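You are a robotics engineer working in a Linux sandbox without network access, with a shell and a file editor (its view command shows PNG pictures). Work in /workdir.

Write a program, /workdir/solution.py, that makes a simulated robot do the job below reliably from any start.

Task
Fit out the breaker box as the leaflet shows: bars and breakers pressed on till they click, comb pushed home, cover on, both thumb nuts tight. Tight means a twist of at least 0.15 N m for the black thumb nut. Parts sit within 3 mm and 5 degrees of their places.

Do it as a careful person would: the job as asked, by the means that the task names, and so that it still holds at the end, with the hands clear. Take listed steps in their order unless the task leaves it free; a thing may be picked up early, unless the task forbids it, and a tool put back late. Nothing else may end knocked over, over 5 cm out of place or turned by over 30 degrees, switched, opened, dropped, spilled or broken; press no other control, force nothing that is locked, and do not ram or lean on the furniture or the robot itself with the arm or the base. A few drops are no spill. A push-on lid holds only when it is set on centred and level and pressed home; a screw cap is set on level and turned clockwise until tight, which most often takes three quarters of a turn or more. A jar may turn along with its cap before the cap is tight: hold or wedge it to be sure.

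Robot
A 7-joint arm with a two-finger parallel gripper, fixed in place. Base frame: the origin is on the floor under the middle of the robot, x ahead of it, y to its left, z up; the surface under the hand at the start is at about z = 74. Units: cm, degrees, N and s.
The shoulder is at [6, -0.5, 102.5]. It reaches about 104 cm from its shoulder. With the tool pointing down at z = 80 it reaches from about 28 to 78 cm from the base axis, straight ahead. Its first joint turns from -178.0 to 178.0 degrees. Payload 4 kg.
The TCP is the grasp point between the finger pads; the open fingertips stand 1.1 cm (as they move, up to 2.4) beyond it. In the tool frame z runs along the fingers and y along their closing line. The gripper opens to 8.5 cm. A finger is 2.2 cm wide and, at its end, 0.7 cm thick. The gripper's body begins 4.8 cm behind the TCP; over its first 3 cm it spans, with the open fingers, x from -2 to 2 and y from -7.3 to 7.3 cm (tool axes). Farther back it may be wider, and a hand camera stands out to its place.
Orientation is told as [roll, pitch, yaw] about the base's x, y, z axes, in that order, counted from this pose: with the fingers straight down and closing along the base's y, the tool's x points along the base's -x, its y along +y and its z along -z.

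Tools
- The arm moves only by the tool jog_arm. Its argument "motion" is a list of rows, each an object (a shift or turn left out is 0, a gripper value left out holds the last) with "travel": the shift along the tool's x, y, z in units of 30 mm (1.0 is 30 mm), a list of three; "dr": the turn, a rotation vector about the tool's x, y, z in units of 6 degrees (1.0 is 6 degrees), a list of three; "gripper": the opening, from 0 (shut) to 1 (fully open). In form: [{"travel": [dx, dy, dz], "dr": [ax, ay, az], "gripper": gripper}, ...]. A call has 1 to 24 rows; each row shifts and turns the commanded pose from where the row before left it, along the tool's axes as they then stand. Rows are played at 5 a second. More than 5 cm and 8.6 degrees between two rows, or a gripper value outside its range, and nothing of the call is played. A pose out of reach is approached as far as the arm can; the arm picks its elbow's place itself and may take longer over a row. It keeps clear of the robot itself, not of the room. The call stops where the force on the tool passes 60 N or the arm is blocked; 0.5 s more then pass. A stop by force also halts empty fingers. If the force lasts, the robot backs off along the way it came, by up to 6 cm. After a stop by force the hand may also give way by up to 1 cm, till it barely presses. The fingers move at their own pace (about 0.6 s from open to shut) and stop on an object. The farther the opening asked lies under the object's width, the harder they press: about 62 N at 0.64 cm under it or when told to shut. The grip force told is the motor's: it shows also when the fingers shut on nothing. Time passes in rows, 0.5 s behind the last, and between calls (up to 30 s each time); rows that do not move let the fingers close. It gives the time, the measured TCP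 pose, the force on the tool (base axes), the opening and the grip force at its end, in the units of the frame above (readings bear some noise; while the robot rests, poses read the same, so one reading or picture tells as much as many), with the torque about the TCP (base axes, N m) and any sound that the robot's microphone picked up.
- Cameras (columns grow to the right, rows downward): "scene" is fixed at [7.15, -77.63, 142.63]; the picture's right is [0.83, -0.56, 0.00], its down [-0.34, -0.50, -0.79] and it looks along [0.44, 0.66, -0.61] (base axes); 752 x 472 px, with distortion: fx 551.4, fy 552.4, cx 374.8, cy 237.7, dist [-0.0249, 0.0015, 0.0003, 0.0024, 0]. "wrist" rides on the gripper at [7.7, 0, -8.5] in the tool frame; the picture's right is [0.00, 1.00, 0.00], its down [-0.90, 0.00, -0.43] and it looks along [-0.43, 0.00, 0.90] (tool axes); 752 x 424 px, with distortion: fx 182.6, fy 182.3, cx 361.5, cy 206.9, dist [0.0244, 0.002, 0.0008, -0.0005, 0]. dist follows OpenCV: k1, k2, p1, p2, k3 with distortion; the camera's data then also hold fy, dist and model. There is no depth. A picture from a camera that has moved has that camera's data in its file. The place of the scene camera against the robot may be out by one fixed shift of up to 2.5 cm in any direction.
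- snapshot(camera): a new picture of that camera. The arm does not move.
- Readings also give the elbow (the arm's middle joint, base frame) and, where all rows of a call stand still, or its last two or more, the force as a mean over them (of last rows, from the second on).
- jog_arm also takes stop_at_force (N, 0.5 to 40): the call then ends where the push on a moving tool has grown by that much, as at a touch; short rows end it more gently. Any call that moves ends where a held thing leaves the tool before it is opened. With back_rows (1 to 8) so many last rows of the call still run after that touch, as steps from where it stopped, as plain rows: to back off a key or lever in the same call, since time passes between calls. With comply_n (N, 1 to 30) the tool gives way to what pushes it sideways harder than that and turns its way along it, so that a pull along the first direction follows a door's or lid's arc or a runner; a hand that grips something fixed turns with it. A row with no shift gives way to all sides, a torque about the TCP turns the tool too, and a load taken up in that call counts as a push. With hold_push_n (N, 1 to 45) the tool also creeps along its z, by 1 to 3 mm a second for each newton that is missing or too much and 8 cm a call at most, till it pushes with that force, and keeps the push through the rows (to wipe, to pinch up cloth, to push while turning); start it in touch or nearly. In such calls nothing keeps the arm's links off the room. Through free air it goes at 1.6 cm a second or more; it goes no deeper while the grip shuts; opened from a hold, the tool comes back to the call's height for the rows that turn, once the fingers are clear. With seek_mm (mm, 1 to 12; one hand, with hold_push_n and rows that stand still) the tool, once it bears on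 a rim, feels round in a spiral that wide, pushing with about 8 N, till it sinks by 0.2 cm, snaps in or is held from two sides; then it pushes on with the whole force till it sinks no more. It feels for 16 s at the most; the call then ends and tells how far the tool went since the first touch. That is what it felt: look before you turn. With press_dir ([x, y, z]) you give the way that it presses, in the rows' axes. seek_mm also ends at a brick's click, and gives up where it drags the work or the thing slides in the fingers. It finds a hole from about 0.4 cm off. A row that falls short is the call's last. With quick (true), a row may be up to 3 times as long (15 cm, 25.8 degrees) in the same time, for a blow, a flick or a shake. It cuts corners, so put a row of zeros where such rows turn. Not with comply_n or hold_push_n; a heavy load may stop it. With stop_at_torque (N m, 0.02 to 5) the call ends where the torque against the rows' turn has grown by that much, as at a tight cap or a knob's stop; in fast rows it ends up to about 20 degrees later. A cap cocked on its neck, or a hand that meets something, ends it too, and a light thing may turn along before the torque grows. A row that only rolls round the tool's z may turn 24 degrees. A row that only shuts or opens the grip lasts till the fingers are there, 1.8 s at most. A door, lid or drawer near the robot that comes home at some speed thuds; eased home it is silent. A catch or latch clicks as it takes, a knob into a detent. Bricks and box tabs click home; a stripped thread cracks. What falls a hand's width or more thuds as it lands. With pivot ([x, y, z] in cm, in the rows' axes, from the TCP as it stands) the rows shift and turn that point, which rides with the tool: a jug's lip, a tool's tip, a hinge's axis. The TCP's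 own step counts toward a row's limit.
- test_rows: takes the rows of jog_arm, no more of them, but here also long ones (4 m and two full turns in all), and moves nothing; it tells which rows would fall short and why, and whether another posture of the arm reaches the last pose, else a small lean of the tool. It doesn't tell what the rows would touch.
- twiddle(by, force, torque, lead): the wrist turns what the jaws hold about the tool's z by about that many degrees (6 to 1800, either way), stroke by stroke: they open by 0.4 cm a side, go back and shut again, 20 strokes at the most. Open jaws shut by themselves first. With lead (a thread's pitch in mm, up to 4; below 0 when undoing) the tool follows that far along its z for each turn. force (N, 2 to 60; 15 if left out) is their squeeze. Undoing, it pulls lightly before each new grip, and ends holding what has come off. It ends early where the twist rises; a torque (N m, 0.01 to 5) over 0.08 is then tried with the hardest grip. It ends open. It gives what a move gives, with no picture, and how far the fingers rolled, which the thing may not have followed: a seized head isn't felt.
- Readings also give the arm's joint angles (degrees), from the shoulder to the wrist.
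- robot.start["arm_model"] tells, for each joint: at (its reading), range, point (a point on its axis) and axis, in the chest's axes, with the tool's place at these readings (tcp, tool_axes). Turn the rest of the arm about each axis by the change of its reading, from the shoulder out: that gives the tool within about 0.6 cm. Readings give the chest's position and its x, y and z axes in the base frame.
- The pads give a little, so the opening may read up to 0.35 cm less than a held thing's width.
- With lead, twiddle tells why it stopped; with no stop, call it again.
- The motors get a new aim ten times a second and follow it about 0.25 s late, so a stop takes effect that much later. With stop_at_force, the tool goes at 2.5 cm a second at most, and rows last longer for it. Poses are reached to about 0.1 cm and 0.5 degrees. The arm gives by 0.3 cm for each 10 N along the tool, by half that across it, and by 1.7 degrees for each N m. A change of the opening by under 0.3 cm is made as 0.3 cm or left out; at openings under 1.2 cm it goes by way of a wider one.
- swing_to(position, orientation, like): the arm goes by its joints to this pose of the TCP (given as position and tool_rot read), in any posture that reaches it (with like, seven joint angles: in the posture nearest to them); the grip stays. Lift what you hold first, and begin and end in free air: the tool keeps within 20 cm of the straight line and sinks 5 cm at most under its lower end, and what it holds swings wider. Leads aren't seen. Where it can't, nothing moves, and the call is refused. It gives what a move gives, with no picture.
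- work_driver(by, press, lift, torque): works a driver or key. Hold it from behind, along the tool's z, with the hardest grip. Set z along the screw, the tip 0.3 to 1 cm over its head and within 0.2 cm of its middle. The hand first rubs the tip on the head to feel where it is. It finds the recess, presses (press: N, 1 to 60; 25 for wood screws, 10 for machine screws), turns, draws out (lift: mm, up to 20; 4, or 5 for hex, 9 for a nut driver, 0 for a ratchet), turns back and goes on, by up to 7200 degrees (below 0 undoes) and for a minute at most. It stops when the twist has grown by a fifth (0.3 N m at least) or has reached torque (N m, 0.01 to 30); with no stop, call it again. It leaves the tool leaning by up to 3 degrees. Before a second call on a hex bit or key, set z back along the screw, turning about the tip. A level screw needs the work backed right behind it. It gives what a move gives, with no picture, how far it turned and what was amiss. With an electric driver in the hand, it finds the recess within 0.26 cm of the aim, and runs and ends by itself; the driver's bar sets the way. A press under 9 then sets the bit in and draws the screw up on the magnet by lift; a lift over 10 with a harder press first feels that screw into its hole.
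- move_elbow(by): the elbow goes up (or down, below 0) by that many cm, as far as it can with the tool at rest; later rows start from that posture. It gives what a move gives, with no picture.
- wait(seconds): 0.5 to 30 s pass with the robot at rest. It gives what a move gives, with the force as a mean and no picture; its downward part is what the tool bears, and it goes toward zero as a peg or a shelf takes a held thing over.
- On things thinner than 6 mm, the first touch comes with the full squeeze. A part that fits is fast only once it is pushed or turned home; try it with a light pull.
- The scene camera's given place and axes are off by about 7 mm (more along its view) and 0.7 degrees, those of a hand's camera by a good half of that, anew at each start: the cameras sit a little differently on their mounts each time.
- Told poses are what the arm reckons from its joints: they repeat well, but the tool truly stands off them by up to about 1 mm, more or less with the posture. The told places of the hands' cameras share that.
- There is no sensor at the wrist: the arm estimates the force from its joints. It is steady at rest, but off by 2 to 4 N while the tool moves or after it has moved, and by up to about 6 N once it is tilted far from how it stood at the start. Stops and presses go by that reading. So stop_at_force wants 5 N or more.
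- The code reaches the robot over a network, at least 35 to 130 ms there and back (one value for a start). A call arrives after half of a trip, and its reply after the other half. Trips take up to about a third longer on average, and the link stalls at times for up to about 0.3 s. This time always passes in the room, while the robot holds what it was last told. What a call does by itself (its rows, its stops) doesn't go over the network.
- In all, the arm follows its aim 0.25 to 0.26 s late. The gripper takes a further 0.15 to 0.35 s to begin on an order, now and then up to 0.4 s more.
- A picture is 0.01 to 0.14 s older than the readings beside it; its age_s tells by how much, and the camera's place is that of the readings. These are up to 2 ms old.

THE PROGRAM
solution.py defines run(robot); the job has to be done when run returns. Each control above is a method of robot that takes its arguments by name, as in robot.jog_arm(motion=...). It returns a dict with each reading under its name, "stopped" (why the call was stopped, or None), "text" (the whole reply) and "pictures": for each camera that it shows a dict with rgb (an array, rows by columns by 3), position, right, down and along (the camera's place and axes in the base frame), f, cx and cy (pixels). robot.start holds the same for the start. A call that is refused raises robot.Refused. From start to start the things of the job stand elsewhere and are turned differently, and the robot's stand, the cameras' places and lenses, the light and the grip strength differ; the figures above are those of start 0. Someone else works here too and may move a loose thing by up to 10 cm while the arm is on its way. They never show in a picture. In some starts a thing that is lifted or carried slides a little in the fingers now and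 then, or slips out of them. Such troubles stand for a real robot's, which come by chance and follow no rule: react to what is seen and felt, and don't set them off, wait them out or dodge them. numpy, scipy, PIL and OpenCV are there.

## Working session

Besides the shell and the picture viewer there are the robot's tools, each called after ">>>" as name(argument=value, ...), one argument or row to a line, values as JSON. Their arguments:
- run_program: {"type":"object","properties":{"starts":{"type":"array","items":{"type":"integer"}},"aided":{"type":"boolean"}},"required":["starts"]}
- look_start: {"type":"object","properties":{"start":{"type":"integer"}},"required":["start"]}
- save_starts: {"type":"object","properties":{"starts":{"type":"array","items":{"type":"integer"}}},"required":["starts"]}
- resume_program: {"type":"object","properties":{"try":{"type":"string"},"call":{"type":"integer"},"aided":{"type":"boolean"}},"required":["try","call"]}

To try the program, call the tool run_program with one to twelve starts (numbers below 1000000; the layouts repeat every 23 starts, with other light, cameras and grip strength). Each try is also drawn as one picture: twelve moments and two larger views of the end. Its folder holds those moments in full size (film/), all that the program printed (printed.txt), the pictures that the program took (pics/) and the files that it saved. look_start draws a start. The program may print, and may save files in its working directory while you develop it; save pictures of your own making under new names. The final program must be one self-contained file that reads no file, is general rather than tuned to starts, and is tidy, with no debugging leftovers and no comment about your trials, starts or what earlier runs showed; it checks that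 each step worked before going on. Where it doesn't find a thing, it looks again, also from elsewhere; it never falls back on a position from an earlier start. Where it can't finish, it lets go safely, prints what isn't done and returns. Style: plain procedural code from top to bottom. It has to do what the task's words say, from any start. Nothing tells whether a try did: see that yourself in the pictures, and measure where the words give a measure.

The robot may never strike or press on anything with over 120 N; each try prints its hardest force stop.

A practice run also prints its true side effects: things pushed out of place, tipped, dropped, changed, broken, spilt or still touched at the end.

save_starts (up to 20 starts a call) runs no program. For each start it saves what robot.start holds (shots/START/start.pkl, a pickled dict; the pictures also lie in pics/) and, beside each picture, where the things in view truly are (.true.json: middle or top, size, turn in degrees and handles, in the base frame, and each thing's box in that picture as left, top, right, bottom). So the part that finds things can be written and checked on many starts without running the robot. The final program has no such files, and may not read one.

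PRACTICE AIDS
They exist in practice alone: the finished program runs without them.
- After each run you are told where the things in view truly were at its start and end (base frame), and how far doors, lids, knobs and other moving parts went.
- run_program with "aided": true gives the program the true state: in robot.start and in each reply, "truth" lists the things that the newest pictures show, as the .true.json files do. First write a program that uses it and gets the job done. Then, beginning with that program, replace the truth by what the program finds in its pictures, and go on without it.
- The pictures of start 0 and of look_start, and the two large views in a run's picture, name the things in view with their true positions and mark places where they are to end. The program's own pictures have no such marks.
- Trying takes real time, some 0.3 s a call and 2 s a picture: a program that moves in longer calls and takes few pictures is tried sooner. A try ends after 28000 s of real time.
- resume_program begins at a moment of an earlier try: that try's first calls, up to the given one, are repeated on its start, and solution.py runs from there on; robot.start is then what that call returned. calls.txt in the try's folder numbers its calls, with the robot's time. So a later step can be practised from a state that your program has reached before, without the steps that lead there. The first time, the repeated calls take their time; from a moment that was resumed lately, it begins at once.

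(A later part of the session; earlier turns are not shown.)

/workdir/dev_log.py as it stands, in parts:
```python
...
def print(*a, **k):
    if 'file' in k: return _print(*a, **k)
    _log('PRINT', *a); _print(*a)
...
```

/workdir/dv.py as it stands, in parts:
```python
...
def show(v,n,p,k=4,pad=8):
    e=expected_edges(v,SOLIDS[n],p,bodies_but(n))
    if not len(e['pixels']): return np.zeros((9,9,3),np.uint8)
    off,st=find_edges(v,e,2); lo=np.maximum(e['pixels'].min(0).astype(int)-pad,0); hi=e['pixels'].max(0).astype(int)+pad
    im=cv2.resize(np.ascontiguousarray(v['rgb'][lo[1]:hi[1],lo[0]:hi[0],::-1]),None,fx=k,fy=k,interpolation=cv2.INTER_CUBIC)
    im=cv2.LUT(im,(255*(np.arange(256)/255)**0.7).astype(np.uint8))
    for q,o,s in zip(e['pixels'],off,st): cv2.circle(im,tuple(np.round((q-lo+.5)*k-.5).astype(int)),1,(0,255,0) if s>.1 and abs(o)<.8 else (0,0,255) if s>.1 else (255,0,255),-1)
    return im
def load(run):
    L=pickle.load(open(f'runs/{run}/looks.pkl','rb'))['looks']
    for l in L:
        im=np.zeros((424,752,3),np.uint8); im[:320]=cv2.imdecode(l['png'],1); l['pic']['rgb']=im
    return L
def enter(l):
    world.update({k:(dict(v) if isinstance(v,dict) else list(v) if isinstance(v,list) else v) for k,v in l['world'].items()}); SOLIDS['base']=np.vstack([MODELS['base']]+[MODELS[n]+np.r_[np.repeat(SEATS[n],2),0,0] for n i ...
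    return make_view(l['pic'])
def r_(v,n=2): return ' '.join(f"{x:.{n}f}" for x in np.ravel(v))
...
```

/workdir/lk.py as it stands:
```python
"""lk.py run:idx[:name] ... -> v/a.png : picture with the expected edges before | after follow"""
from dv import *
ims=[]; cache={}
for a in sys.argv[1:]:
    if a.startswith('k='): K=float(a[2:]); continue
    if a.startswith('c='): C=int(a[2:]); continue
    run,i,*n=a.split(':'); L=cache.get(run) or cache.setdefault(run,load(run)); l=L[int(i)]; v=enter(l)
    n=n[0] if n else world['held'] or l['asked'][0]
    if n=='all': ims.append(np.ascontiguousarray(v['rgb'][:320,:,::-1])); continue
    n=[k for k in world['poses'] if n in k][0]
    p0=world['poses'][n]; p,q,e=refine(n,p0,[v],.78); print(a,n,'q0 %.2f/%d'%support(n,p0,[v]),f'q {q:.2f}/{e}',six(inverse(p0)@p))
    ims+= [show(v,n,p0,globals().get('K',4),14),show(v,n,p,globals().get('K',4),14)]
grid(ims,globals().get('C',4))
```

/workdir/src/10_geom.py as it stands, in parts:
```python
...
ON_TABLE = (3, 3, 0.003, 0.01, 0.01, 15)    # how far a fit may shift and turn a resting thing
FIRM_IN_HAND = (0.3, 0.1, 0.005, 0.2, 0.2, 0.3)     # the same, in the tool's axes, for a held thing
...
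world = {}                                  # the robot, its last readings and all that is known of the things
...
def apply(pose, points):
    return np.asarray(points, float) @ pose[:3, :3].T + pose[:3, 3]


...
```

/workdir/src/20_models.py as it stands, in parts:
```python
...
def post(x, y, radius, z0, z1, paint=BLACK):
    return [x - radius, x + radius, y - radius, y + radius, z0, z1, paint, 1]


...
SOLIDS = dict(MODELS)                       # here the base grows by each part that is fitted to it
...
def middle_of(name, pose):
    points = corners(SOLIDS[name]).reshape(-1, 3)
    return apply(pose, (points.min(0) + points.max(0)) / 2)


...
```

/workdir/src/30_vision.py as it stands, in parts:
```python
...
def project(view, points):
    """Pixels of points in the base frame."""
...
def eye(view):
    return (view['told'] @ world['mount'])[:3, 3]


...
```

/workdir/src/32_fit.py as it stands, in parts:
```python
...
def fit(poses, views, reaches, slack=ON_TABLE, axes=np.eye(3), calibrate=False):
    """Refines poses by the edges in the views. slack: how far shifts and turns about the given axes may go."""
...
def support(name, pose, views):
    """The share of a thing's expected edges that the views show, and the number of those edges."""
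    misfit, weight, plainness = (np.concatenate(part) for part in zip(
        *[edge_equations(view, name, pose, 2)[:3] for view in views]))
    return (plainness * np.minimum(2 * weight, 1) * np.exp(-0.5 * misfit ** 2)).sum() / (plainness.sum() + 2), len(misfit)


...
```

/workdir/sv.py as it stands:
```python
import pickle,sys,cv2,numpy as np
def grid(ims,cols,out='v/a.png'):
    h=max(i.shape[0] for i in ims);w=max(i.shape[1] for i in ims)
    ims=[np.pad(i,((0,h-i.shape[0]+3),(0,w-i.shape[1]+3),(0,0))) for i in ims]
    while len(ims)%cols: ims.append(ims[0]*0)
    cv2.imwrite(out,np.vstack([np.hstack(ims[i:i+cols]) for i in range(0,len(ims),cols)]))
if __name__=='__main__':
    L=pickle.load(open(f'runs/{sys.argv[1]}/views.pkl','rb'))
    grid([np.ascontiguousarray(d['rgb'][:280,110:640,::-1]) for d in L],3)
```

```bash
cd /workdir && for s in 21 31 5 42; do echo "#### $s"; sed -n '/===== first nut/,$p' runs/025_start$s/log.txt | cut -c1-250 | head -44; done
```

```text
#### 21
 402   642 ===== first nut
 404   642 GRIP first nut w2.5 at 57 -11 77 t0 r-109 > seat t0 r-14
 409   652 look#53 True first nut q0.66/24 d[0.13 0.04 0.00 /0.0 -0.0 0.0] err[0.06 0.17 0.00]
 411   657 lower -0.03 F 0 -1 3 xy -0.02 -0.05
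 412   658 shut 2.43
 417   668 look#54 True first nut* q0.76/22 d[0.21 0.32 -0.43 /7.4 -4.3 -0.0] err[-0.46 0.08 -0.44] | base q0.80/554 d[-0.05 0.01 0.00 /-0.0 -0.0 0.1] err[0.05 0.11 0.01 0]
 419   674 lower -0.01 F -1 -2 3 xy 0.10 -0.01
 421   675 look#55 True first nut* q0.82/23 d[0.03 0.04 -0.01 /-0.0 0.0 0.0] err[-0.39 0.11 -0.47] | base q0.82/660 d[0.01 -0.03 0.00 /-0.0 -0.0 0.1] err[0.01 0.10 0.01 0]
 424   682 lower 1.00 F 0 -2 3 xy -0.07 -0.03
 427   685 lower 1.01 F 0 -1 2 xy -0.03 0.00
 430   688 lower 1.00 F 1 -2 4 xy -0.02 -0.03
 433   690 lower 1.01 F -1 -1 1 xy -0.03 0.01
 436   694 lower 0.96 F -1 -0 2 xy -0.02 0.00
 439   697 lower 1.00 F -2 -1 2 xy 0.04 -0.01
 442   700 lower 0.99 F -2 -2 3 xy 0.02 -0.02
 445   703 lower 0.98 F 0 -2 1 xy -0.03 0.04
 448   706 lower 1.00 F -1 -2 3 xy -0.03 -0.06
 449   707 PRINT Trying again: the first nut did not go on its stud
 454   712 look#56 True first nut* q0.74/23 d[-0.06 0.02 0.00 /0.0 -0.0 -0.0] err[0.02 -0.31 -0.53]
 455   718 lower -0.02 F 2 -1 3 xy 0.04 0.03
 459   721 GRIP first nut w2.5 at 60 20 77 t0 r71 > seat t0 r-14
 463   724 look#57 True first nut q0.68/25 d[-0.24 -0.36 0.00 /0.0 -0.0 0.0] err[-0.02 0.03 0.00]
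 465   730 lower -0.00 F -0 1 2 xy 0.02 0.03
 466   731 shut 2.4
 470   737 look#58 True first nut* q0.79/21 d[0.25 0.32 -0.31 /5.3 -3.0 0.0] err[-0.40 0.06 -0.28] | base q0.80/553 d[-0.09 -0.04 0.00 /-0.0 -0.0 -0.1] err[0.04 0.11 0.02 0]
 472   743 lower 0.03 F -0 -2 1 xy 0.01 0.05
 474   744 look#59 True first nut* q0.80/23 d[-0.04 -0.10 0.01 /0.0 -0.0 0.0] err[-0.26 0.14 -0.34] | base q0.82/565 d[-0.00 0.02 0.00 /-0.0 -0.0 0.0] err[0.06 0.12 0.02 0]
 477   751 lower 1.16 F -0 -2 1 xy 0.01 -0.00
 480   754 lower 1.14 F -2 -1 2 xy -0.02 -0.00
 483   756 lower 1.13 F -0 0 1 xy -0.03 0.01
 486   760 lower 1.17 F -1 -1 1 xy -0.02 0.01
 489   762 lower 1.13 F -1 -1 2 xy 0.03 -0.00
 492   766 lower 1.16 F 0 -1 2 xy -0.08 0.04
 495   769 lower 1.09 F -1 -0 2 xy 0.01 0.01
 498   772 lower -0.01 F -1 1 1 xy -0.09 0.16
 499   834 twiddle {'by': 1080, 'lead': 1, 'torque': 0.3} None 900.0 6 [61.87, 15.71, 82.5] [-0.2, -6.3, 0.3] [-0.19, -0.04, -0.08]
 500   897 twiddle {'by': 1080, 'lead': 1, 'torque': 0.3} None 528.0 7 [61.86, 15.68, 82.31] [-0.9, -5.6, 14.0] [-0.28, 0.02, 0.05]
 501   965 twiddle {'by': 1080, 'lead': 1, 'torque': 0.3} None 547.0 7 [61.9, 15.71, 82.36] [2.8, 4.7, -142.9] [-0.11, 0.22, -0.11]
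 502   981 twiddle {'by': 1080, 'lead': 1, 'torque': 0.3} the twist at the wrist rose to the torque asked for 91.0 3 [61.93, 15.75, 82.29] [-3.9, 2.3, 116.0] [-0.05, 0.0, -0.07]
 504   983 ===== second nut
 506   983 GRIP second nut w2.5 at 57 10 77 t0 r-10 > seat t0 r-87
 510   988 look#60 True second nut q0.66/24 d[-0.04 -0.09 0.00 /0.0 0.0 0.0] err[-0.02 0.10 0.00]
 512   995 lower -0.07 F -0 -2 2 xy -0.03 0.01
 513   996 shut 2.4
#### 31
 398   691 ===== first nut
 400   691 GRIP first nut w2.5 at 71 -15 77 t0 r-108 > seat t0 r-10
 404   696 look#52 True first nut q0.70/24 d[-0.05 0.04 0.00 /0.0 -0.0 0.0] err[-0.04 0.14 0.00]
 406   702 lower -0.05 F -2 -1 1 xy -0.07 -0.03
 407   703 shut 2.48
 412   712 look#53 True first nut* q0.75/23 d[0.25 0.32 -0.19 /8.7 -5.0 0.0] err[-0.40 0.02 -0.28] | base q0.78/574 d[0.12 0.05 0.00 /-0.0 -0.0 -0.1] err[-0.07 0.12 0.01 -0]
 414   719 lower -0.08 F 1 0 2 xy 0.05 0.06
 416   720 look#54 True first nut* q0.70/24 d[0.00 -0.03 0.00 /0.0 -0.0 -0.0] err[-0.30 0.09 -0.24] | base q0.78/683 d[0.01 0.01 0.00 /-0.0 -0.0 0.1] err[-0.06 0.11 0.01 0]
 419   727 lower 1.27 F -0 2 -0 xy 0.02 0.01
 422   730 lower 1.23 F -1 -1 -0 xy 0.03 0.03
 425   734 lower 1.26 F 1 1 1 xy 0.03 0.00
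 428   736 lower 1.27 F -0 1 1 xy -0.01 0.01
 431   740 lower 1.00 F 1 -0 -1 xy -0.08 -0.01
 434   743 lower 1.25 F 3 -1 2 xy 0.10 -0.01
 437   746 lower 1.20 F 1 -2 1 xy 0.01 0.01
 440   750 lower 0.20 F 0 1 0 xy -0.05 0.12
 441   812 twiddle {'by': 1080, 'lead': 1, 'torque': 0.3} None 730.0 7 [61.59, 10.77, 83.52] [1.4, -10.3, -10.3] [0.16, 0.25, 0.27]
 442   839 twiddle {'by': 1080, 'lead': 1, 'torque': 0.3} the grip shut on nothing 95.0 2 [61.52, 10.78, 84.1] [-8.4, 6.2, 128.1] [-0.04, -0.07, 0.2]
 443   842 twiddle {'by': 1080, 'lead': 1, 'torque': 0.3} the jaws are shut, and hold nothing 0.0 0 [61.53, 10.78, 84.1] [-8.5, 6.2, 128.1] [-0.06, -0.08, 0.2]
 444   844 twiddle {'by': 1080, 'lead': 1, 'torque': 0.3} the jaws are shut, and hold nothing 0.0 0 [61.53, 10.78, 84.1] [-8.5, 6.2, 128.1] [-0.06, -0.09, 0.19]
 444   844 PRINT Stopped: the first nut does not get tight
 444   844 PRINT Not done: first nut, second nut
 446   847 END real 2996 cpu 110
#### 5
 462   770 ===== first nut
 464   770 GRIP first nut w2.5 at 52 5 77 t0 r-5 > seat t0 r104
 468   776 look#61 True first nut q0.65/23 d[-0.00 -0.02 -0.00 /-0.0 0.0 -0.0] err[-0.08 0.05 0.00]
 470   784 lower -0.04 F -1 -1 1 xy -0.01 -0.12
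 471   785 shut 2.48
 475   791 look#62 True first nut* q0.78/22 d[-0.70 -0.03 -0.59 /0.1 6.4 -0.0] err[0.30 -0.57 -0.63] | base q0.61/256 d[0.08 0.13 -0.00 /0.0 -0.0 -0.1] err[0.13 -0.04 -0.00 -0]
 477   795 lower -0.02 F -2 -2 0 xy -0.00 -0.05
 479   796 look#63 True first nut* q0.79/19 d[0.02 -0.01 0.00 /0.0 -0.0 -0.0] err[0.18 -0.43 -0.72] | base q0.72/216 d[-0.01 -0.03 0.00 /0.0 0.0 -0.1] err[0.10 -0.03 -0.00 -0]
 482   800 lower 0.84 F -2 -1 1 xy -0.06 0.01
 485   803 lower 0.81 F -1 -2 2 xy -0.03 -0.04
 488   806 lower 0.82 F -1 -3 0 xy -0.06 -0.00
 491   810 lower 0.82 F -1 -4 1 xy -0.03 -0.05
 494   813 lower 0.82 F -0 -3 0 xy -0.01 -0.02
 497   817 lower 0.77 F -2 -2 -0 xy 0.05 -0.00
 498   841 twiddle {'by': 1080, 'lead': 1, 'torque': 0.3} the grip shut on nothing 300.0 2 [57.32, 15.73, 83.93] [-5.7, -3.5, 179.7] [0.3, -0.01, 0.08]
 499   843 twiddle {'by': 1080, 'lead': 1, 'torque': 0.3} the jaws are shut, and hold nothing 0.0 0 [57.32, 15.73, 83.93] [-5.7, -3.5, 179.7] [0.32, -0.01, 0.08]
 500   845 twiddle {'by': 1080, 'lead': 1, 'torque': 0.3} the jaws are shut, and hold nothing 0.0 0 [57.32, 15.73, 83.93] [-5.7, -3.5, 179.7] [0.31, -0.02, 0.07]
 501   847 twiddle {'by': 1080, 'lead': 1, 'torque': 0.3} the jaws are shut, and hold nothing 0.0 0 [57.32, 15.73, 83.93] [-5.7, -3.5, 179.7] [0.3, -0.03, 0.08]
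 501   847 PRINT Stopped: the first nut does not get tight
 501   847 PRINT Not done: first nut, second nut
 503   850 END real 2852 cpu 124
#### 42
 366   668 ===== first nut
 368   668 GRIP first nut w2.5 at 64 -24 77 t0 r-69 > seat t0 r21
 373   677 look#49 True first nut q0.65/23 d[-0.05 0.08 -0.00 /0.0 0.0 -0.0] err[-0.01 0.29 0.00]
 375   683 lower -0.11 F 0 -0 1 xy 0.02 0.02
 376   685 shut 2.48
 380   691 look#50 True first nut* q0.82/22 d[0.03 0.51 -0.57 /8.9 -0.0 -0.0] err[-0.59 0.03 -0.63] | base q0.83/479 d[-0.05 -0.07 0.00 /0.0 -0.0 -0.1] err[0.07 0.13 0.01 -0]
 382   696 lower -0.07 F 1 -0 -1 xy -0.02 -0.02
 384   697 look#51 True first nut* q0.83/23 d[0.02 -0.00 0.00 /0.0 0.0 0.0] err[-0.48 0.08 -0.72] | base q0.82/433 d[0.00 -0.01 0.00 /0.0 -0.0 -0.0] err[0.07 0.13 0.01 -0]
 387   702 lower 0.86 F 0 -1 2 xy -0.01 0.00
 390   706 lower 0.85 F 1 0 1 xy -0.00 0.03
 393   709 lower 0.84 F 1 -0 1 xy -0.05 -0.03
 396   713 lower 0.84 F -0 -2 1 xy 0.01 0.00
 399   716 lower 0.83 F 0 -1 1 xy 0.01 0.02
 402   720 lower 0.81 F -1 -0 1 xy -0.03 0.04
 405   724 lower 0.48 F 3 -3 -0 xy 0.12 -0.10
 406   747 twiddle {'by': 1080, 'lead': 1, 'torque': 0.3} the grip shut on nothing 220.0 2 [61.21, -18.62, 83.69] [-5.9, 6.9, 144.5] [0.05, 0.05, 0.09]
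 407   761 twiddle {'by': 1080, 'lead': 1, 'torque': 0.3} the grip shut on nothing 11.0 1 [61.14, -18.65, 83.93] [-7.8, 5.7, 133.3] [0.23, 0.3, -0.01]
 408   763 twiddle {'by': 1080, 'lead': 1, 'torque': 0.3} the jaws are shut, and hold nothing 0.0 0 [61.15, -18.68, 83.93] [-7.8, 5.7, 133.3] [0.22, 0.31, 0.01]
 409   765 twiddle {'by': 1080, 'lead': 1, 'torque': 0.3} the jaws are shut, and hold nothing 0.0 0 [61.15, -18.68, 83.93] [-7.8, 5.7, 133.3] [0.19, 0.29, 0.0]
 409   765 PRINT Stopped: the first nut does not get tight
 409   765 PRINT Not done: first nut, second nut
 411   768 END real 2656 cpu 115
```

```bash
cd /workdir && export OMP_NUM_THREADS=1 OPENBLAS_NUM_THREADS=1 && python lk.py k=7 c=4 025_start21:54 025_start31:53 025_start5:62 025_start42:50
```

```text
025_start21:54 first nut q0 0.54/23 q 0.78/22 0.21 0.32 -0.43 /7.37 -4.30 -0.00
025_start31:53 first nut q0 0.25/22 q 0.74/21 0.25 0.32 -0.19 /8.71 -4.98 0.00
025_start5:62 first nut q0 0.29/22 q 0.78/22 -0.70 -0.03 -0.59 /0.05 6.42 -0.00
025_start42:50 first nut q0 0.40/23 q 0.81/21 0.03 0.51 -0.57 /8.87 -0.01 -0.00
```

View /workdir/v/a.png

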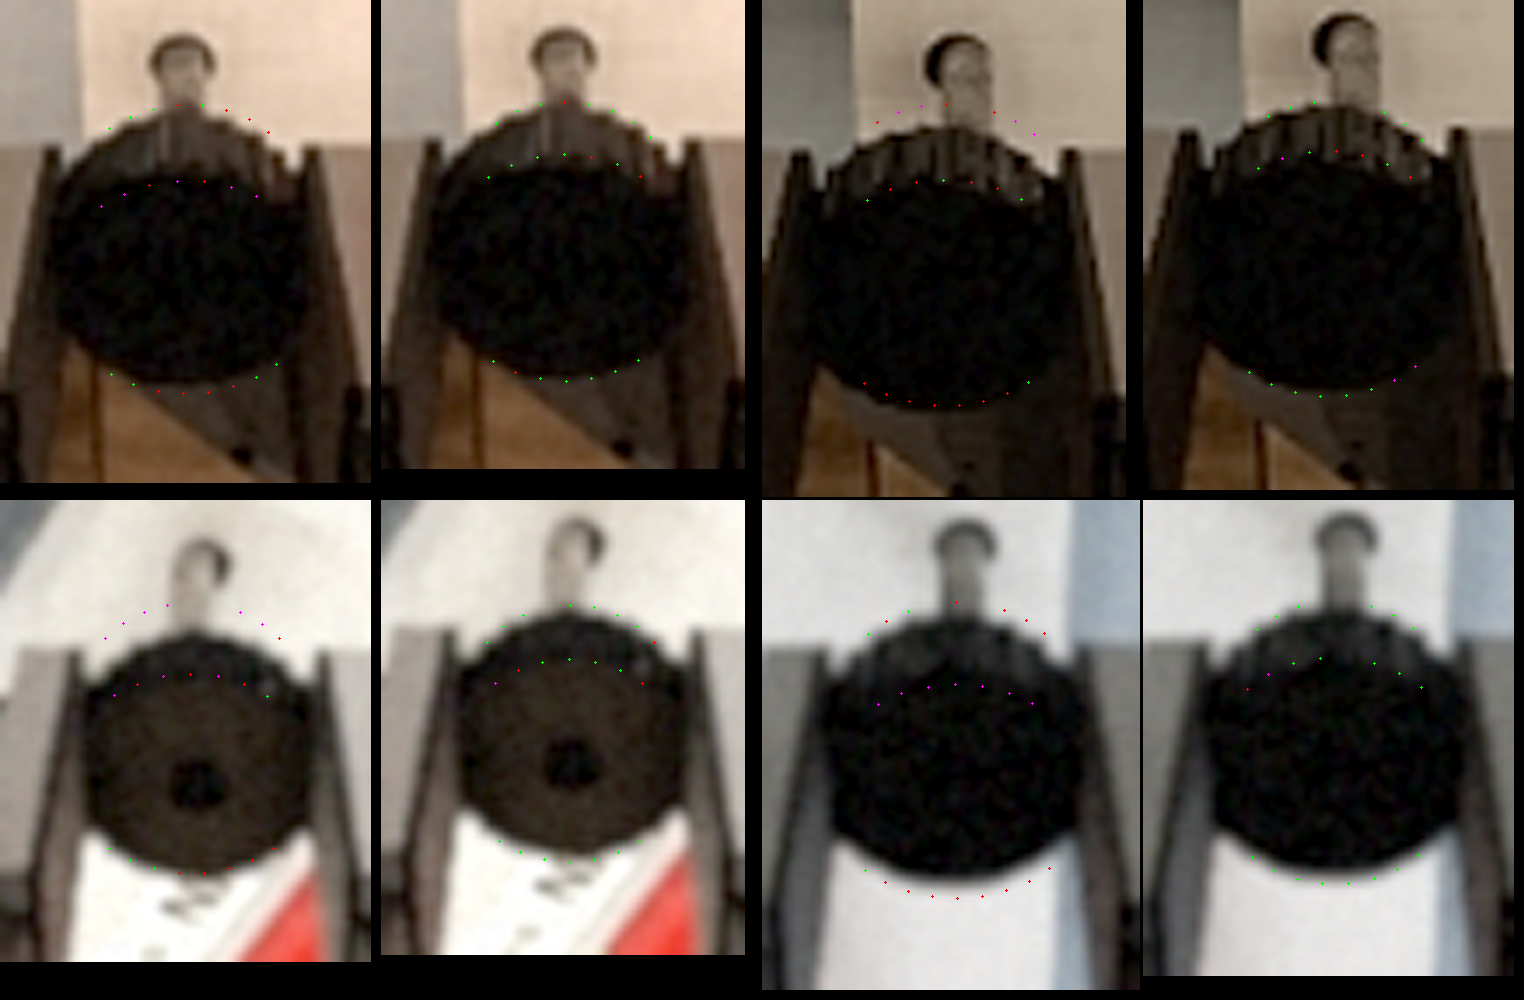

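```bash
cd /workdir && cat mf.py; cat m7.py; export OMP_NUM_THREADS=1; python - <<'E'
from dv import *
L=load('025_start21')
for i in (53,54,55,60,61):
    l=L[i]; enter(l)
    print(i,world['held'],[ (t['centre'],t.get('size'),t.get('top'),t.get('yaw')) for t in l['truth'] if 'nut' in t['name']], r_(world['tcp'][:3,3]))
print([t for t in L[53]['truth'] if 'nut' in t['name']][0])
E
```

```text
"""joint fit of model dimensions"""
from dv import *
from scipy.spatial import cKDTree
def mounts(run,L):
    import os
    f=f'runs/{run}/mount.pkl'
    if not os.path.exists(f):
        k=next(i for i,l in enumerate(L) if l['asked'] is not None); w=L[k]['world']; V=[]
        for l in L[:k]: l['world'].update(front=w['front'],foot=w['foot']); V.append(enter(l))
        world.update(mount=w['mount'].copy(),poses=dict(w['poses']))
        for it in range(2): world['poses'].update(fit({'base':world['poses']['base']},V[:7],(6,3,2,2),calibrate=True))
        for it in range(2): world['poses'].update(fit(world['poses'],V,(3,2,2),calibrate=True))
        pickle.dump(world['mount'],open(f,'wb'))
    return pickle.load(open(f,'rb'))
def dims(build,theta,items,iters=6,free=None):
    """items: dict(look,name,mount,held); build(theta,name)->solids"""
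    keys=list(theta) if free is None else free
    for it in items:
        it['view']=enter(it['look']); it['world']=dict(world); it['world']['mount']=it['mount']; it['pose']=it.get('pose',world['poses'][it['name']])
    for rnd in range(iters):
        H=np.eye(len(keys))*4.; g=np.zeros(len(keys)); qs=[]
        for it in items:
            world.update(it['world']); n=it['name']; v=it['view']; SOLIDS[n]=np.array(build(theta,n),float)
            held=world['held']==n; slack=(.1,.05,.1,1,3,1) if held else ON_TABLE; axes=world['tcp'][:3,:3] if held else np.eye(3)
            p=it['pose']=fit({n:it['pose']},[v],(3,2) if rnd==0 else (2,),slack,axes)[n]
            q=support(n,p,[v])[0]; qs.append(q)
            if q<.45: continue
            mis,w,_,rate=edge_equations(v,n,p,2); e=expected_edges(v,SOLIDS[n],p,bodies_but(n))
            o=eye(v); sp=max(0.2,np.linalg.norm(o-p[:3,3])/55); vp=apply(inverse(p),o); loc=outline(SOLIDS[n],vp,sp)[0]
            idx=cKDTree(loc).query(apply(inverse(p),e['points']))[1]; J=[]
            for k in keys:
                for eps in (1e-5,-1e-5):
                    l2=outline(np.array(build(dict(theta,**{k:theta[k]+eps}),n),float),vp,sp)[0]
                    if l2.shape==loc.shape and np.abs(l2-loc).max()<1e-3: break
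                else: l2=loc
                J.append(((project(v,apply(p,l2[idx]))-e['pixels'])*e['across']).sum(1)/eps)
            J=np.array(J).T; A=rate[:,:6]; w=w/(1+(mis/.6)**2); own=np.kron(np.eye(2),axes.T@p[:3,:3])/np.array(slack)[:,None]
            AA=np.linalg.inv((A.T*w)@A+own.T@own); JA=(J.T*w)@A
            H+=(J.T*w)@J-JA@AA@JA.T; g+=(J.T*w)@mis-JA@AA@((A.T*w)@mis)
        d=np.linalg.solve(H,g)
        for k,x in zip(keys,d): theta[k]+=x
        print(f'q {np.mean(qs):.3f}',' '.join(f'{k}={theta[k]:.3f}' for k in keys))
    print('sd',r_(np.sqrt(np.diag(np.linalg.inv(H))),3))
    return theta
from mf import *
items=[]
for s in (0,3,6,7,14,19,20):
    run=f'024_start{s}'; L=load(run); m=L[-1]['world']['mount']
    k=0
    for i,l in enumerate(L):
        if l['asked']==('comb',) and not l['world']['held'] and i+2<len(L) and L[i+1]['world']['held']=='comb':
            items.append(dict(look=l,name='comb',mount=m)); k+=1
            ih=L[i+1]['world']['in hand']
            for j in (1,2):
                if L[i+j]['world']['held']=='comb': items.append(dict(look=L[i+j],name='comb',mount=m,pose=L[i+j]['world']['tcp']@ih))
            if k>1: break
print(len(items))
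def build(t,n):
    return [block(-t['L'],t['L'],-t['w'],t['w'],0,t['h'],ORANGE)]+[block(x-t['tw'],x+t['tw'],t['w'],t['ty'],t['z1']-.01,t['z1'],COPPER) for x in np.arange(-2.5,3)*t['p']]
th=dict(L=5.5,w=.64,h=1.6,tw=.3,ty=1.45,z1=.9,p=1.8)
dims(build,th,items,5,['L','w','h','tw','ty','z1','p'])
ims=[]
for it in items[1::6]:
    world.update(it['world']); ims.append(show(it['view'],'comb',it['pose'],5,10))
grid(ims,7)
held=[it for it in items if it['world']['held']]
for z in np.arange(.1,1.3,.1):
  out=[]
  for p in (1.8,1.85):
    SOLIDS['comb']=np.array(build(dict(th,z1=z,p=p,L=5.5,h=1.6,ty=1.45),0),float); q=[]
    for it in held:
        world.update(it['world']); pose=fit({'comb':it['pose']},[it['view']],(2,),FIRM_IN_HAND,world['tcp'][:3,:3])['comb']; q.append(support('comb',pose,[it['view']])[0])
    out.append(np.median(q))
  print(round(z,1),r_(out,3))
53 None [([57.0, -11.1, 74.7], [2.5, 2.4, 1.4], None, 159.0), ([56.5, 9.5, 74.7], [2.5, 2.4, 1.4], None, -142.0)] 56.94 -11.05 85.52
54 first nut [([62.4, 15.7, 84.0], [2.5, 2.4, 1.4], None, -81.0), ([56.5, 9.5, 74.7], [2.5, 2.4, 1.4], None, -142.0)] 62.22 15.75 85.90
55 first nut [([62.6, 15.7, 83.3], [2.5, 2.4, 1.4], None, -80.0), ([56.5, 9.5, 74.7], [2.5, 2.4, 1.4], None, -142.0)] 62.19 15.78 85.19
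60 None [([62.1, 15.7, 80.5], [2.5, 2.4, 1.4], None, -129.0), ([56.5, 9.5, 74.7], [2.5, 2.4, 1.4], None, -142.0)] 56.53 9.73 85.56
61 second nut [([62.1, 15.7, 80.5], [2.5, 2.4, 1.4], None, -129.0), ([74.8, -3.7, 84.0], [2.5, 2.4, 1.4], None, 128.0)] 74.81 -3.63 85.82
{'name': 'black thumb nut', 'centre': [57.0, -11.1, 74.7], 'size': [2.5, 2.4, 1.4], 'yaw': 159.0, 'tilt': 0, 'foot_top_z': [74.0, 75.4]}
```

```bash
cd /workdir && export OMP_NUM_THREADS=1 OPENBLAS_NUM_THREADS=1 && cat > m8.py <<'E'
from mf import *
items=[]; ims=[]
for s in (21,31,5,42,33,35,38,45,13,55):
    run=f'025_start{s}'; L=load(run); m=L[-1]['world']['mount']
    for i,l in enumerate(L):
        if l['asked'] and 'nut' in l['asked'][0] and not l['world']['held'] and i+1<len(L) and L[i+1]['world']['held']==l['asked'][0]:
            n=l['asked'][0]
            keep=lambda l:{k:v for k,v in l.items()}
            items.append(dict(look=keep(l),name=n,mount=m))
            ih=L[i+1]['world']['in hand']
            for j in (1,2):
                if i+j<len(L) and L[i+j]['world']['held']==n: items.append(dict(look=keep(L[i+j]),name=n,mount=m,pose=L[i+j]['world']['tcp']@ih,run=run,i=i+j))
            break
pickle.dump(items,open('/tmp/nut_items.pkl','wb'))
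for it in items:
    if 'pose' in it:
        v=enter(it['look']); t=min((t for t in it['look']['truth'] if 'nut' in t['name']),key=lambda t:np.linalg.norm(t['centre']-world['tcp'][:3,3]))
        print(it['run'],it['i'],'truth-in-hand minus planned (tool axes)',r_(world['tcp'][:3,:3].T@(t['centre']-middle_of(it['name'],it['pose']))),t['tilt'])
    else:
        v=enter(it['look']); ims.append(show(v,it['name'],world['poses'][it['name']],8,6))
grid(ims,5)
E
python m8.py
```

```text
025_start21 54 truth-in-hand minus planned (tool axes) 0.18 0.05 -0.00 0
025_start21 55 truth-in-hand minus planned (tool axes) 0.13 0.07 0.03 8
025_start31 53 truth-in-hand minus planned (tool axes) 0.12 -0.04 -0.08 0
025_start31 54 truth-in-hand minus planned (tool axes) 0.08 0.03 0.01 10
025_start5 62 truth-in-hand minus planned (tool axes) 0.01 0.06 -0.03 1
025_start5 63 truth-in-hand minus planned (tool axes) -0.06 0.10 -0.07 6
025_start42 50 truth-in-hand minus planned (tool axes) 0.19 0.05 -0.06 1
025_start42 51 truth-in-hand minus planned (tool axes) 0.17 0.06 -0.06 9
025_start33 56 truth-in-hand minus planned (tool axes) 0.19 -0.04 0.00 0
025_start33 57 truth-in-hand minus planned (tool axes) 0.21 0.04 -0.00 8
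025_start35 52 truth-in-hand minus planned (tool axes) 0.05 -0.03 -0.03 0
025_start35 53 truth-in-hand minus planned (tool axes) 0.06 -0.02 -0.04 8
025_start38 62 truth-in-hand minus planned (tool axes) 0.18 0.03 -0.04 0
025_start38 63 truth-in-hand minus planned (tool axes) 0.10 -0.04 -0.02 8
025_start45 56 truth-in-hand minus planned (tool axes) 0.04 -0.03 0.04 0
025_start45 57 truth-in-hand minus planned (tool axes) 0.08 0.00 -0.05 7
025_start13 64 truth-in-hand minus planned (tool axes) 0.16 -0.06 -0.02 0
025_start13 65 truth-in-hand minus planned (tool axes) 0.14 -0.01 0.04 9
025_start55 52 truth-in-hand minus planned (tool axes) 0.08 0.12 -0.03 0
025_start55 53 truth-in-hand minus planned (tool axes) 0.11 0.07 -0.01 10
```

View /workdir/v/a.png

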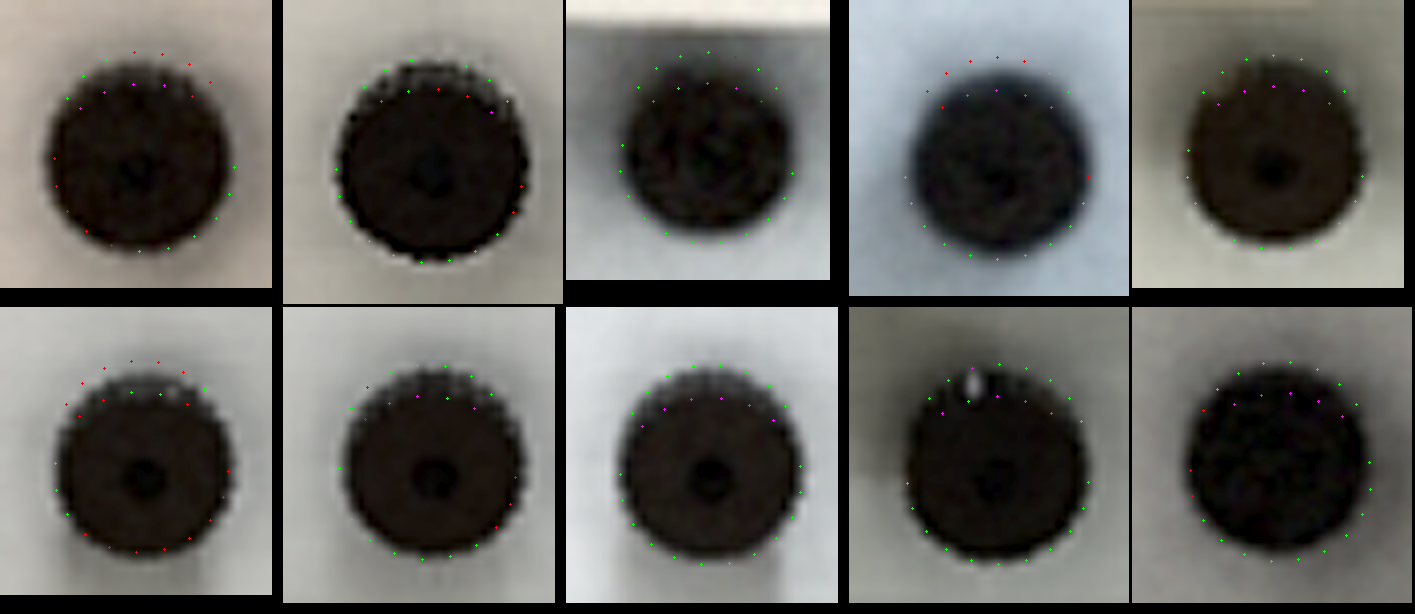

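```bash
cd /workdir && export OMP_NUM_THREADS=1 OPENBLAS_NUM_THREADS=1 && cat > m9.py <<'E'
from mf import *
items=pickle.load(open('/tmp/nut_items.pkl','rb'))
def build(t,n): return [post(0,0,t['r'],t['z0'],1.4)]
for it in items:
    it['view']=enter(it['look']); it['world']=dict(world); it['world']['mount']=it['mount']; it['p0']=it.get('pose',world['poses'][it['name']])
    t=min((t for t in it['look']['truth'] if 'nut' in t['name']),key=lambda t:np.linalg.norm(t['centre']-it['p0'][:3,3])); it['t']=np.array(t['centre'])
for r in (1.16,1.2,1.24):
  for z0 in (0,.2,.3,.4,.5,.6):
    q=[[],[]]; err=[[],[]]
    for it in items:
        world.update(it['world']); n=it['name']; SOLIDS[n]=np.array(build(dict(r=r,z0=z0),n),float); held=world['held']==n
        p=fit({n:it['p0']},[it['view']],(4,3,2,2),FIRM_IN_HAND if held else ON_TABLE,world['tcp'][:3,:3] if held else np.eye(3))[n]
        q[held].append(support(n,p,[it['view']])[0]); err[held].append(world['tcp'][:3,:3].T@(apply(p,[0,0,.7])-it['t']))
    print(r,z0,'table q %.2f'%np.mean(q[0]),r_(np.mean(err[0],0)[:2]),'sd',r_(np.std(err[0],0)[:2]),'| held q %.2f'%np.mean(q[1]),r_(np.mean(err[1],0)[:2]),'sd',r_(np.std(err[1],0)[:2]))
E
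python m9.py
```

```text
1.16 0 table q 0.51 -0.18 -0.01 sd 0.08 0.07 | held q 0.62 -0.16 -0.03 sd 0.08 0.07
1.16 0.2 table q 0.48 -0.19 -0.01 sd 0.09 0.07 | held q 0.55 -0.06 -0.03 sd 0.09 0.06
1.16 0.3 table q 0.46 -0.18 0.00 sd 0.10 0.08 | held q 0.53 0.00 -0.03 sd 0.09 0.07
1.16 0.4 table q 0.45 -0.20 -0.01 sd 0.09 0.05 | held q 0.52 0.05 -0.03 sd 0.09 0.08
1.16 0.5 table q 0.47 -0.22 -0.03 sd 0.08 0.08 | held q 0.51 0.10 -0.03 sd 0.10 0.07
1.16 0.6 table q 0.44 -0.17 -0.04 sd 0.12 0.07 | held q 0.47 0.09 -0.03 sd 0.13 0.07
1.2 0 table q 0.61 -0.16 -0.02 sd 0.08 0.08 | held q 0.61 -0.17 -0.03 sd 0.07 0.08
1.2 0.2 table q 0.58 -0.14 -0.03 sd 0.09 0.08 | held q 0.65 -0.10 -0.03 sd 0.08 0.07
1.2 0.3 table q 0.57 -0.14 -0.02 sd 0.09 0.08 | held q 0.64 -0.05 -0.03 sd 0.08 0.07
1.2 0.4 table q 0.55 -0.15 -0.02 sd 0.08 0.07 | held q 0.60 0.01 -0.03 sd 0.09 0.07
1.2 0.5 table q 0.55 -0.15 -0.03 sd 0.08 0.07 | held q 0.56 0.06 -0.03 sd 0.08 0.07
1.2 0.6 table q 0.52 -0.15 -0.02 sd 0.08 0.07 | held q 0.50 0.10 -0.03 sd 0.09 0.07
1.24 0 table q 0.67 -0.14 -0.02 sd 0.08 0.08 | held q 0.51 -0.18 -0.03 sd 0.07 0.08
1.24 0.2 table q 0.67 -0.12 -0.02 sd 0.08 0.08 | held q 0.67 -0.11 -0.03 sd 0.08 0.08
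1.24 0.3 table q 0.66 -0.11 -0.02 sd 0.08 0.07 | held q 0.70 -0.07 -0.03 sd 0.08 0.08
1.24 0.4 table q 0.65 -0.10 -0.02 sd 0.08 0.08 | held q 0.70 -0.03 -0.03 sd 0.08 0.08
1.24 0.5 table q 0.65 -0.10 -0.02 sd 0.08 0.08 | held q 0.65 0.01 -0.03 sd 0.08 0.07
1.24 0.6 table q 0.65 -0.09 -0.02 sd 0.08 0.07 | held q 0.58 0.04 -0.03 sd 0.10 0.07
```

```bash
cd /workdir && export OMP_NUM_THREADS=1 OPENBLAS_NUM_THREADS=1 && sed -i 's/for r in (1.16,1.2,1.24)/for r in (1.24,1.26,1.28,1.3)/; s/for z0 in (0,.2,.3,.4,.5,.6)/for z0 in (.3,.4,.5,.6)/' m9.py && python m9.py; python - <<'E'
from dv import *
# side views of nuts from the calibration looks / scene camera
ims=[]
for s in (21,31,35,38,45):
    L=load(f'025_start{s}'); k=0
    for i,l in enumerate(L):
        if l['asked'] is None: continue
        v=enter(l)
        for n in ('first nut','second nut'):
            if n in world['poses'] and n!=world['held']:
                p=world['poses'][n][:3,3]; d=eye(v)-p; el=np.degrees(np.arctan2(d[2],np.hypot(*d[:2]))); px=project(v,p+.7*Z)
                if el<48 and np.linalg.norm(d)<24 and 30<px[0]<720 and 30<px[1]<280 and k<4:
                    k+=1; im=show(v,n,world['poses'][n],7,6); cv2.putText(im,f'{el:.0f}',(3,15),0,.5,(0,255,255)); ims.append(im)
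grid(ims,7)
E
```

```text
1.24 0.3 table q 0.66 -0.11 -0.02 sd 0.08 0.07 | held q 0.70 -0.07 -0.03 sd 0.08 0.08
1.24 0.4 table q 0.65 -0.10 -0.02 sd 0.08 0.08 | held q 0.70 -0.03 -0.03 sd 0.08 0.08
1.24 0.5 table q 0.65 -0.10 -0.02 sd 0.08 0.08 | held q 0.65 0.01 -0.03 sd 0.08 0.07
1.24 0.6 table q 0.65 -0.09 -0.02 sd 0.08 0.07 | held q 0.58 0.04 -0.03 sd 0.10 0.07
1.26 0.3 table q 0.68 -0.10 -0.02 sd 0.08 0.07 | held q 0.70 -0.08 -0.03 sd 0.08 0.08
1.26 0.4 table q 0.69 -0.09 -0.02 sd 0.08 0.07 | held q 0.73 -0.04 -0.03 sd 0.08 0.08
1.26 0.5 table q 0.68 -0.09 -0.02 sd 0.08 0.07 | held q 0.71 -0.01 -0.03 sd 0.08 0.08
1.26 0.6 table q 0.70 -0.08 -0.02 sd 0.08 0.07 | held q 0.63 0.03 -0.03 sd 0.09 0.07
1.28 0.3 table q 0.70 -0.10 -0.02 sd 0.08 0.07 | held q 0.67 -0.08 -0.03 sd 0.08 0.08
1.28 0.4 table q 0.71 -0.09 -0.02 sd 0.08 0.07 | held q 0.74 -0.05 -0.03 sd 0.08 0.08
1.28 0.5 table q 0.70 -0.07 -0.02 sd 0.08 0.07 | held q 0.74 -0.02 -0.03 sd 0.08 0.08
1.28 0.6 table q 0.73 -0.06 -0.02 sd 0.08 0.07 | held q 0.69 0.01 -0.03 sd 0.08 0.07
1.3 0.3 table q 0.70 -0.08 -0.02 sd 0.08 0.07 | held q 0.62 -0.09 -0.03 sd 0.07 0.07
1.3 0.4 table q 0.71 -0.07 -0.02 sd 0.08 0.07 | held q 0.70 -0.06 -0.03 sd 0.08 0.08
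1.3 0.5 table q 0.72 -0.06 -0.02 sd 0.08 0.07 | held q 0.74 -0.03 -0.03 sd 0.08 0.08
1.3 0.6 table q 0.74 -0.05 -0.02 sd 0.08 0.07 | held q 0.72 0.00 -0.03 sd 0.08 0.08
```

View /workdir/v/a.png

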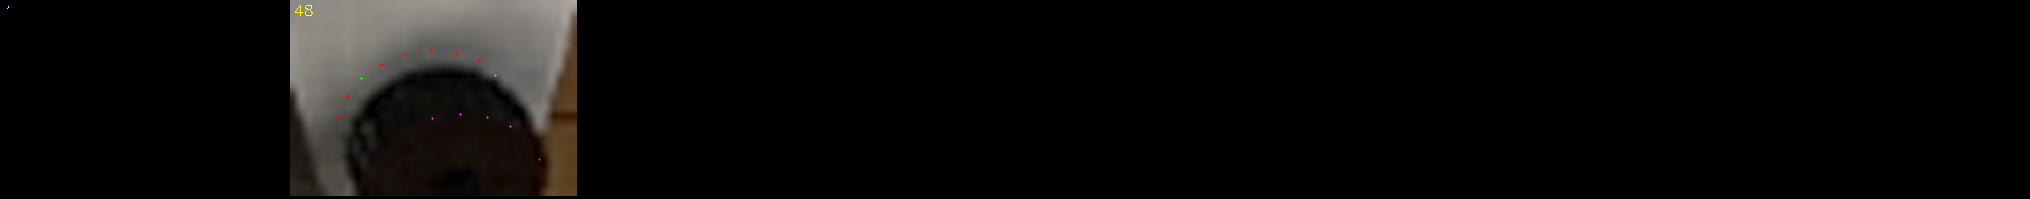

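```bash
cd /workdir; grep -l twiddle runs/*/log.txt runs/*/printed.txt 2>/dev/null | head -30; echo; grep -h twiddle runs/02[0-4]*/log.txt | cut -c1-220 | head -20; sed -n '/===== second nut/,$p' runs/025_start21/log.txt | cut -c1-220 | tail -22
```

```text
runs/025_start13/log.txt
runs/025_start21/log.txt
runs/025_start31/log.txt
runs/025_start33/log.txt
runs/025_start35/log.txt
runs/025_start38/log.txt
runs/025_start42/log.txt
runs/025_start5/log.txt
runs/025_start55/log.txt

 504   983 ===== second nut
 506   983 GRIP second nut w2.5 at 57 10 77 t0 r-10 > seat t0 r-87
 510   988 look#60 True second nut q0.66/24 d[-0.04 -0.09 0.00 /0.0 0.0 0.0] err[-0.02 0.10 0.00]
 512   995 lower -0.07 F -0 -2 2 xy -0.03 0.01
 513   996 shut 2.4
 517  1002 look#61 True second nut* q0.79/22 d[-0.53 0.05 -0.46 /-0.0 4.2 -0.0] err[0.07 0.56 -0.48] | base q0.66/332 d[-0.16 -0.06 0.00 /-0.0 -0.0 0.3] err[-0.10 0.24 0.02 0]
 519  1006 lower -0.10 F -0 0 3 xy -0.03 0.05
 521  1007 look#62 True second nut* q0.79/22 d[-0.04 -0.00 -0.00 /-0.0 0.0 0.0] err[0.09 0.54 -0.54] | base q0.68/312 d[-0.01 -0.01 0.00 /-0.0 -0.0 -0.2] err[-0.11 0.25 0.02 -0]
 524  1011 lower 0.95 F -1 0 3 xy -0.05 0.02
 527  1014 lower 0.96 F -1 -1 2 xy 0.04 -0.04
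 530  1018 lower 0.94 F -1 -0 3 xy -0.05 -0.01
 533  1021 lower 0.95 F -0 -0 2 xy 0.09 0.04
 536  1024 lower 0.96 F -1 -0 3 xy -0.05 -0.02
 539  1028 lower 0.95 F 1 -1 3 xy -0.00 -0.01
 542  1031 lower 0.92 F 0 -1 2 xy 0.02 -0.01
 545  1034 lower 0.93 F -1 1 3 xy 0.01 -0.03
 548  1038 lower -0.02 F -0 -2 3 xy -0.02 0.08
 549  1098 twiddle {'by': 1080, 'lead': 1, 'torque': 0.3} None 800.0 5 [74.99, -3.62, 82.94] [-3.3, 0.8, 9.2] [-0.32, -0.19, 0.0]
 550  1158 twiddle {'by': 1080, 'lead': 1, 'torque': 0.3} None 720.0 5 [74.94, -3.62, 82.74] [-2.7, 1.2, 8.3] [0.18, 0.03, -0.15]
 551  1237 twiddle {'by': 1080, 'lead': 1, 'torque': 0.3} the twist at the wrist rose to the torque asked for 696.0 7 [74.95, -3.75, 82.43] [1.6, 2.0, 120.3] [-0.02, 0.19, 0.03]
 554  1241 END real 4864 cpu 111
```

```bash
cd /workdir && sed -n '/===== blue bar/,$p' runs/025_start1/log.txt | cut -c1-230 | head -50; echo; sed -n '/===== blue bar/,/===== green/p' runs/025_start31/log.txt | cut -c1-230 | head -30
```

```text
  45    71 ===== blue bar
  45    71 GRIP base w3.5 at 69 -9 77 t0 r98 > 69 -9 77 t0 r98
  49    88 look#14 True base q0.87/506 d[-0.02 -0.02 0.00 /0.0 0.0 -0.1] err[0.13 -0.07 -0.00 -0]
  51    94 lower -0.05 F -0 -1 3 xy -0.05 0.04
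  52    96 shut 3.46
  57   100 GRIP blue bar w5.6 at 56 -1 76 t0 r-21 > 60 -25 76 t0 r98
  61   108 look#15 True blue bar q0.86/75 d[0.01 0.00 0.02 /-0.0 0.2 0.0] err[0.17 -0.10 0.00 -1]
  63   114 lower -0.07 F -1 -1 1 xy -0.00 0.05
  64   115 shut 5.6
  68   122 look#16 True blue bar* q0.84/122 d[-0.11 -0.00 -0.03 /0.0 -0.0 -0.0] err[0.11 0.03 0.11 0]
  69   127 lower 0.24 F -1 -0 3 xy 0.07 -0.04
  73   130 GRIP blue bar w5.6 at 60 -23 76 t35 r96 > 57 -25 76 t55 r54
  77   135 look#17 True blue bar q0.90/59 d[-0.07 0.00 -0.20 /-0.0 0.1 -0.0] err[0.07 -0.11 0.00 0]
  79   141 lower -0.06 F 1 -2 2 xy 0.03 0.05
  80   143 shut 5.6
  84   149 look#18 True blue bar* q0.88/108 d[-0.07 -0.12 0.17 /-0.0 -0.1 -0.0] err[0.18 -0.05 0.12 0]
  85   152 STOP stopped in row 2: the held thing left the tool; the commanded pose is now the measured one [] [56.73, -25.34, 79.58] [-87.5, 78.3, -63.1, 98.6, 16.7, 21.4, 77.4] [-1.0, 0.3, 0.0]
  85   152 PRINT Trying again: it slipped out of the fingers
  86   153 heard thud, thud F [-2.5, 2.1, -1.4]
  86   153 SEARCH ['blue bar']
  95   161 find blue bar q0.35 54.4 -39.5 74.7 up 0 1 0 yaw -90
 116   186 find blue bar q0.34 54.5 -41.0 74.7 up 0 1 -0 yaw -90
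 140   214 find blue bar q0.54 76.2 -17.3 75.2 up -0 0 -1 yaw 90
 140   214 PRINT Stopped: no way to take the blue bar
 140   214 PRINT Not done: blue bar, green bar, main switch, earth leakage unit, white breaker, first grey breaker, second grey breaker, black breaker, comb, cover, first nut, second nut
 141   236 END real 883 cpu 57

  45    75 ===== blue bar
  47    75 GRIP blue bar w5.6 at 55 47 76 t55 r107 > 56 45 76 t35 r-9
  51    95 look#14 True blue bar q0.89/61 d[0.05 0.00 -0.11 /-0.0 -0.3 0.0] err[-0.03 0.07 0.00 -1]
  53   103 lower -0.06 F 3 0 -1 xy 0.02 0.04
  54   104 shut 5.62
  58   112 look#15 True blue bar* q0.93/110 d[0.06 -0.02 0.01 /0.0 -0.0 -0.1] err[0.03 0.09 0.10 -0]
  60   118 lower 1.39 F 2 -2 -2 xy -0.03 -0.00
  60   118 PRINT Trying again: the place for the blue bar was not free
  65   124 look#16 True blue bar* q0.94/110 d[0.02 0.04 -0.03 /0.0 0.0 -0.0] err[-0.01 0.03 0.17 0]
  66   129 lower 0.17 F 0 -2 1 xy 0.04 0.01
  70   132 GRIP blue bar w1.4 at 57 44 77 t0 r37 > seat t0 r-94
  75   140 look#17 True blue bar q0.83/106 d[-0.01 0.05 -0.00 /-0.0 -0.0 0.4] err[-0.10 0.00 0.06 0]
  77   146 lower 0.07 F -0 -1 -1 xy 0.05 0.03
  78   148 shut 1.4
  83   159 look#18 True blue bar* q0.85/72 d[-0.24 -0.08 0.00 /0.0 0.0 0.0] err[-0.12 0.14 0.04 0] | base q0.81/416 d[-0.00 -0.03 0.00 /-0.0 0.0 0.0] err[-0.10 0.08 0.00 0]
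  85   164 lower 0.11 F 1 -1 1 xy 0.02 0.02
  87   166 look#19 True blue bar* q0.80/74 d[-0.04 0.02 0.00 /0.0 0.0 -0.0] err[-0.04 0.14 0.00 0] | base q0.77/605 d[-0.01 0.02 0.00 /-0.0 0.0 0.1] err[-0.08 0.09 0.00 0]
  91   171 lower 0.52 F -0 -0 1 xy 0.04 0.04
  92   174 rub z -0.02 F -1 -1 5
  94   177 heard snap F [-9.0, -1.6, 21.7]
  95   178 press True sank 0.10 F -5 -1 12 at -4.60 6.23 1.20 /0.0 0.3 0.1
  97   181 ===== green bar
```

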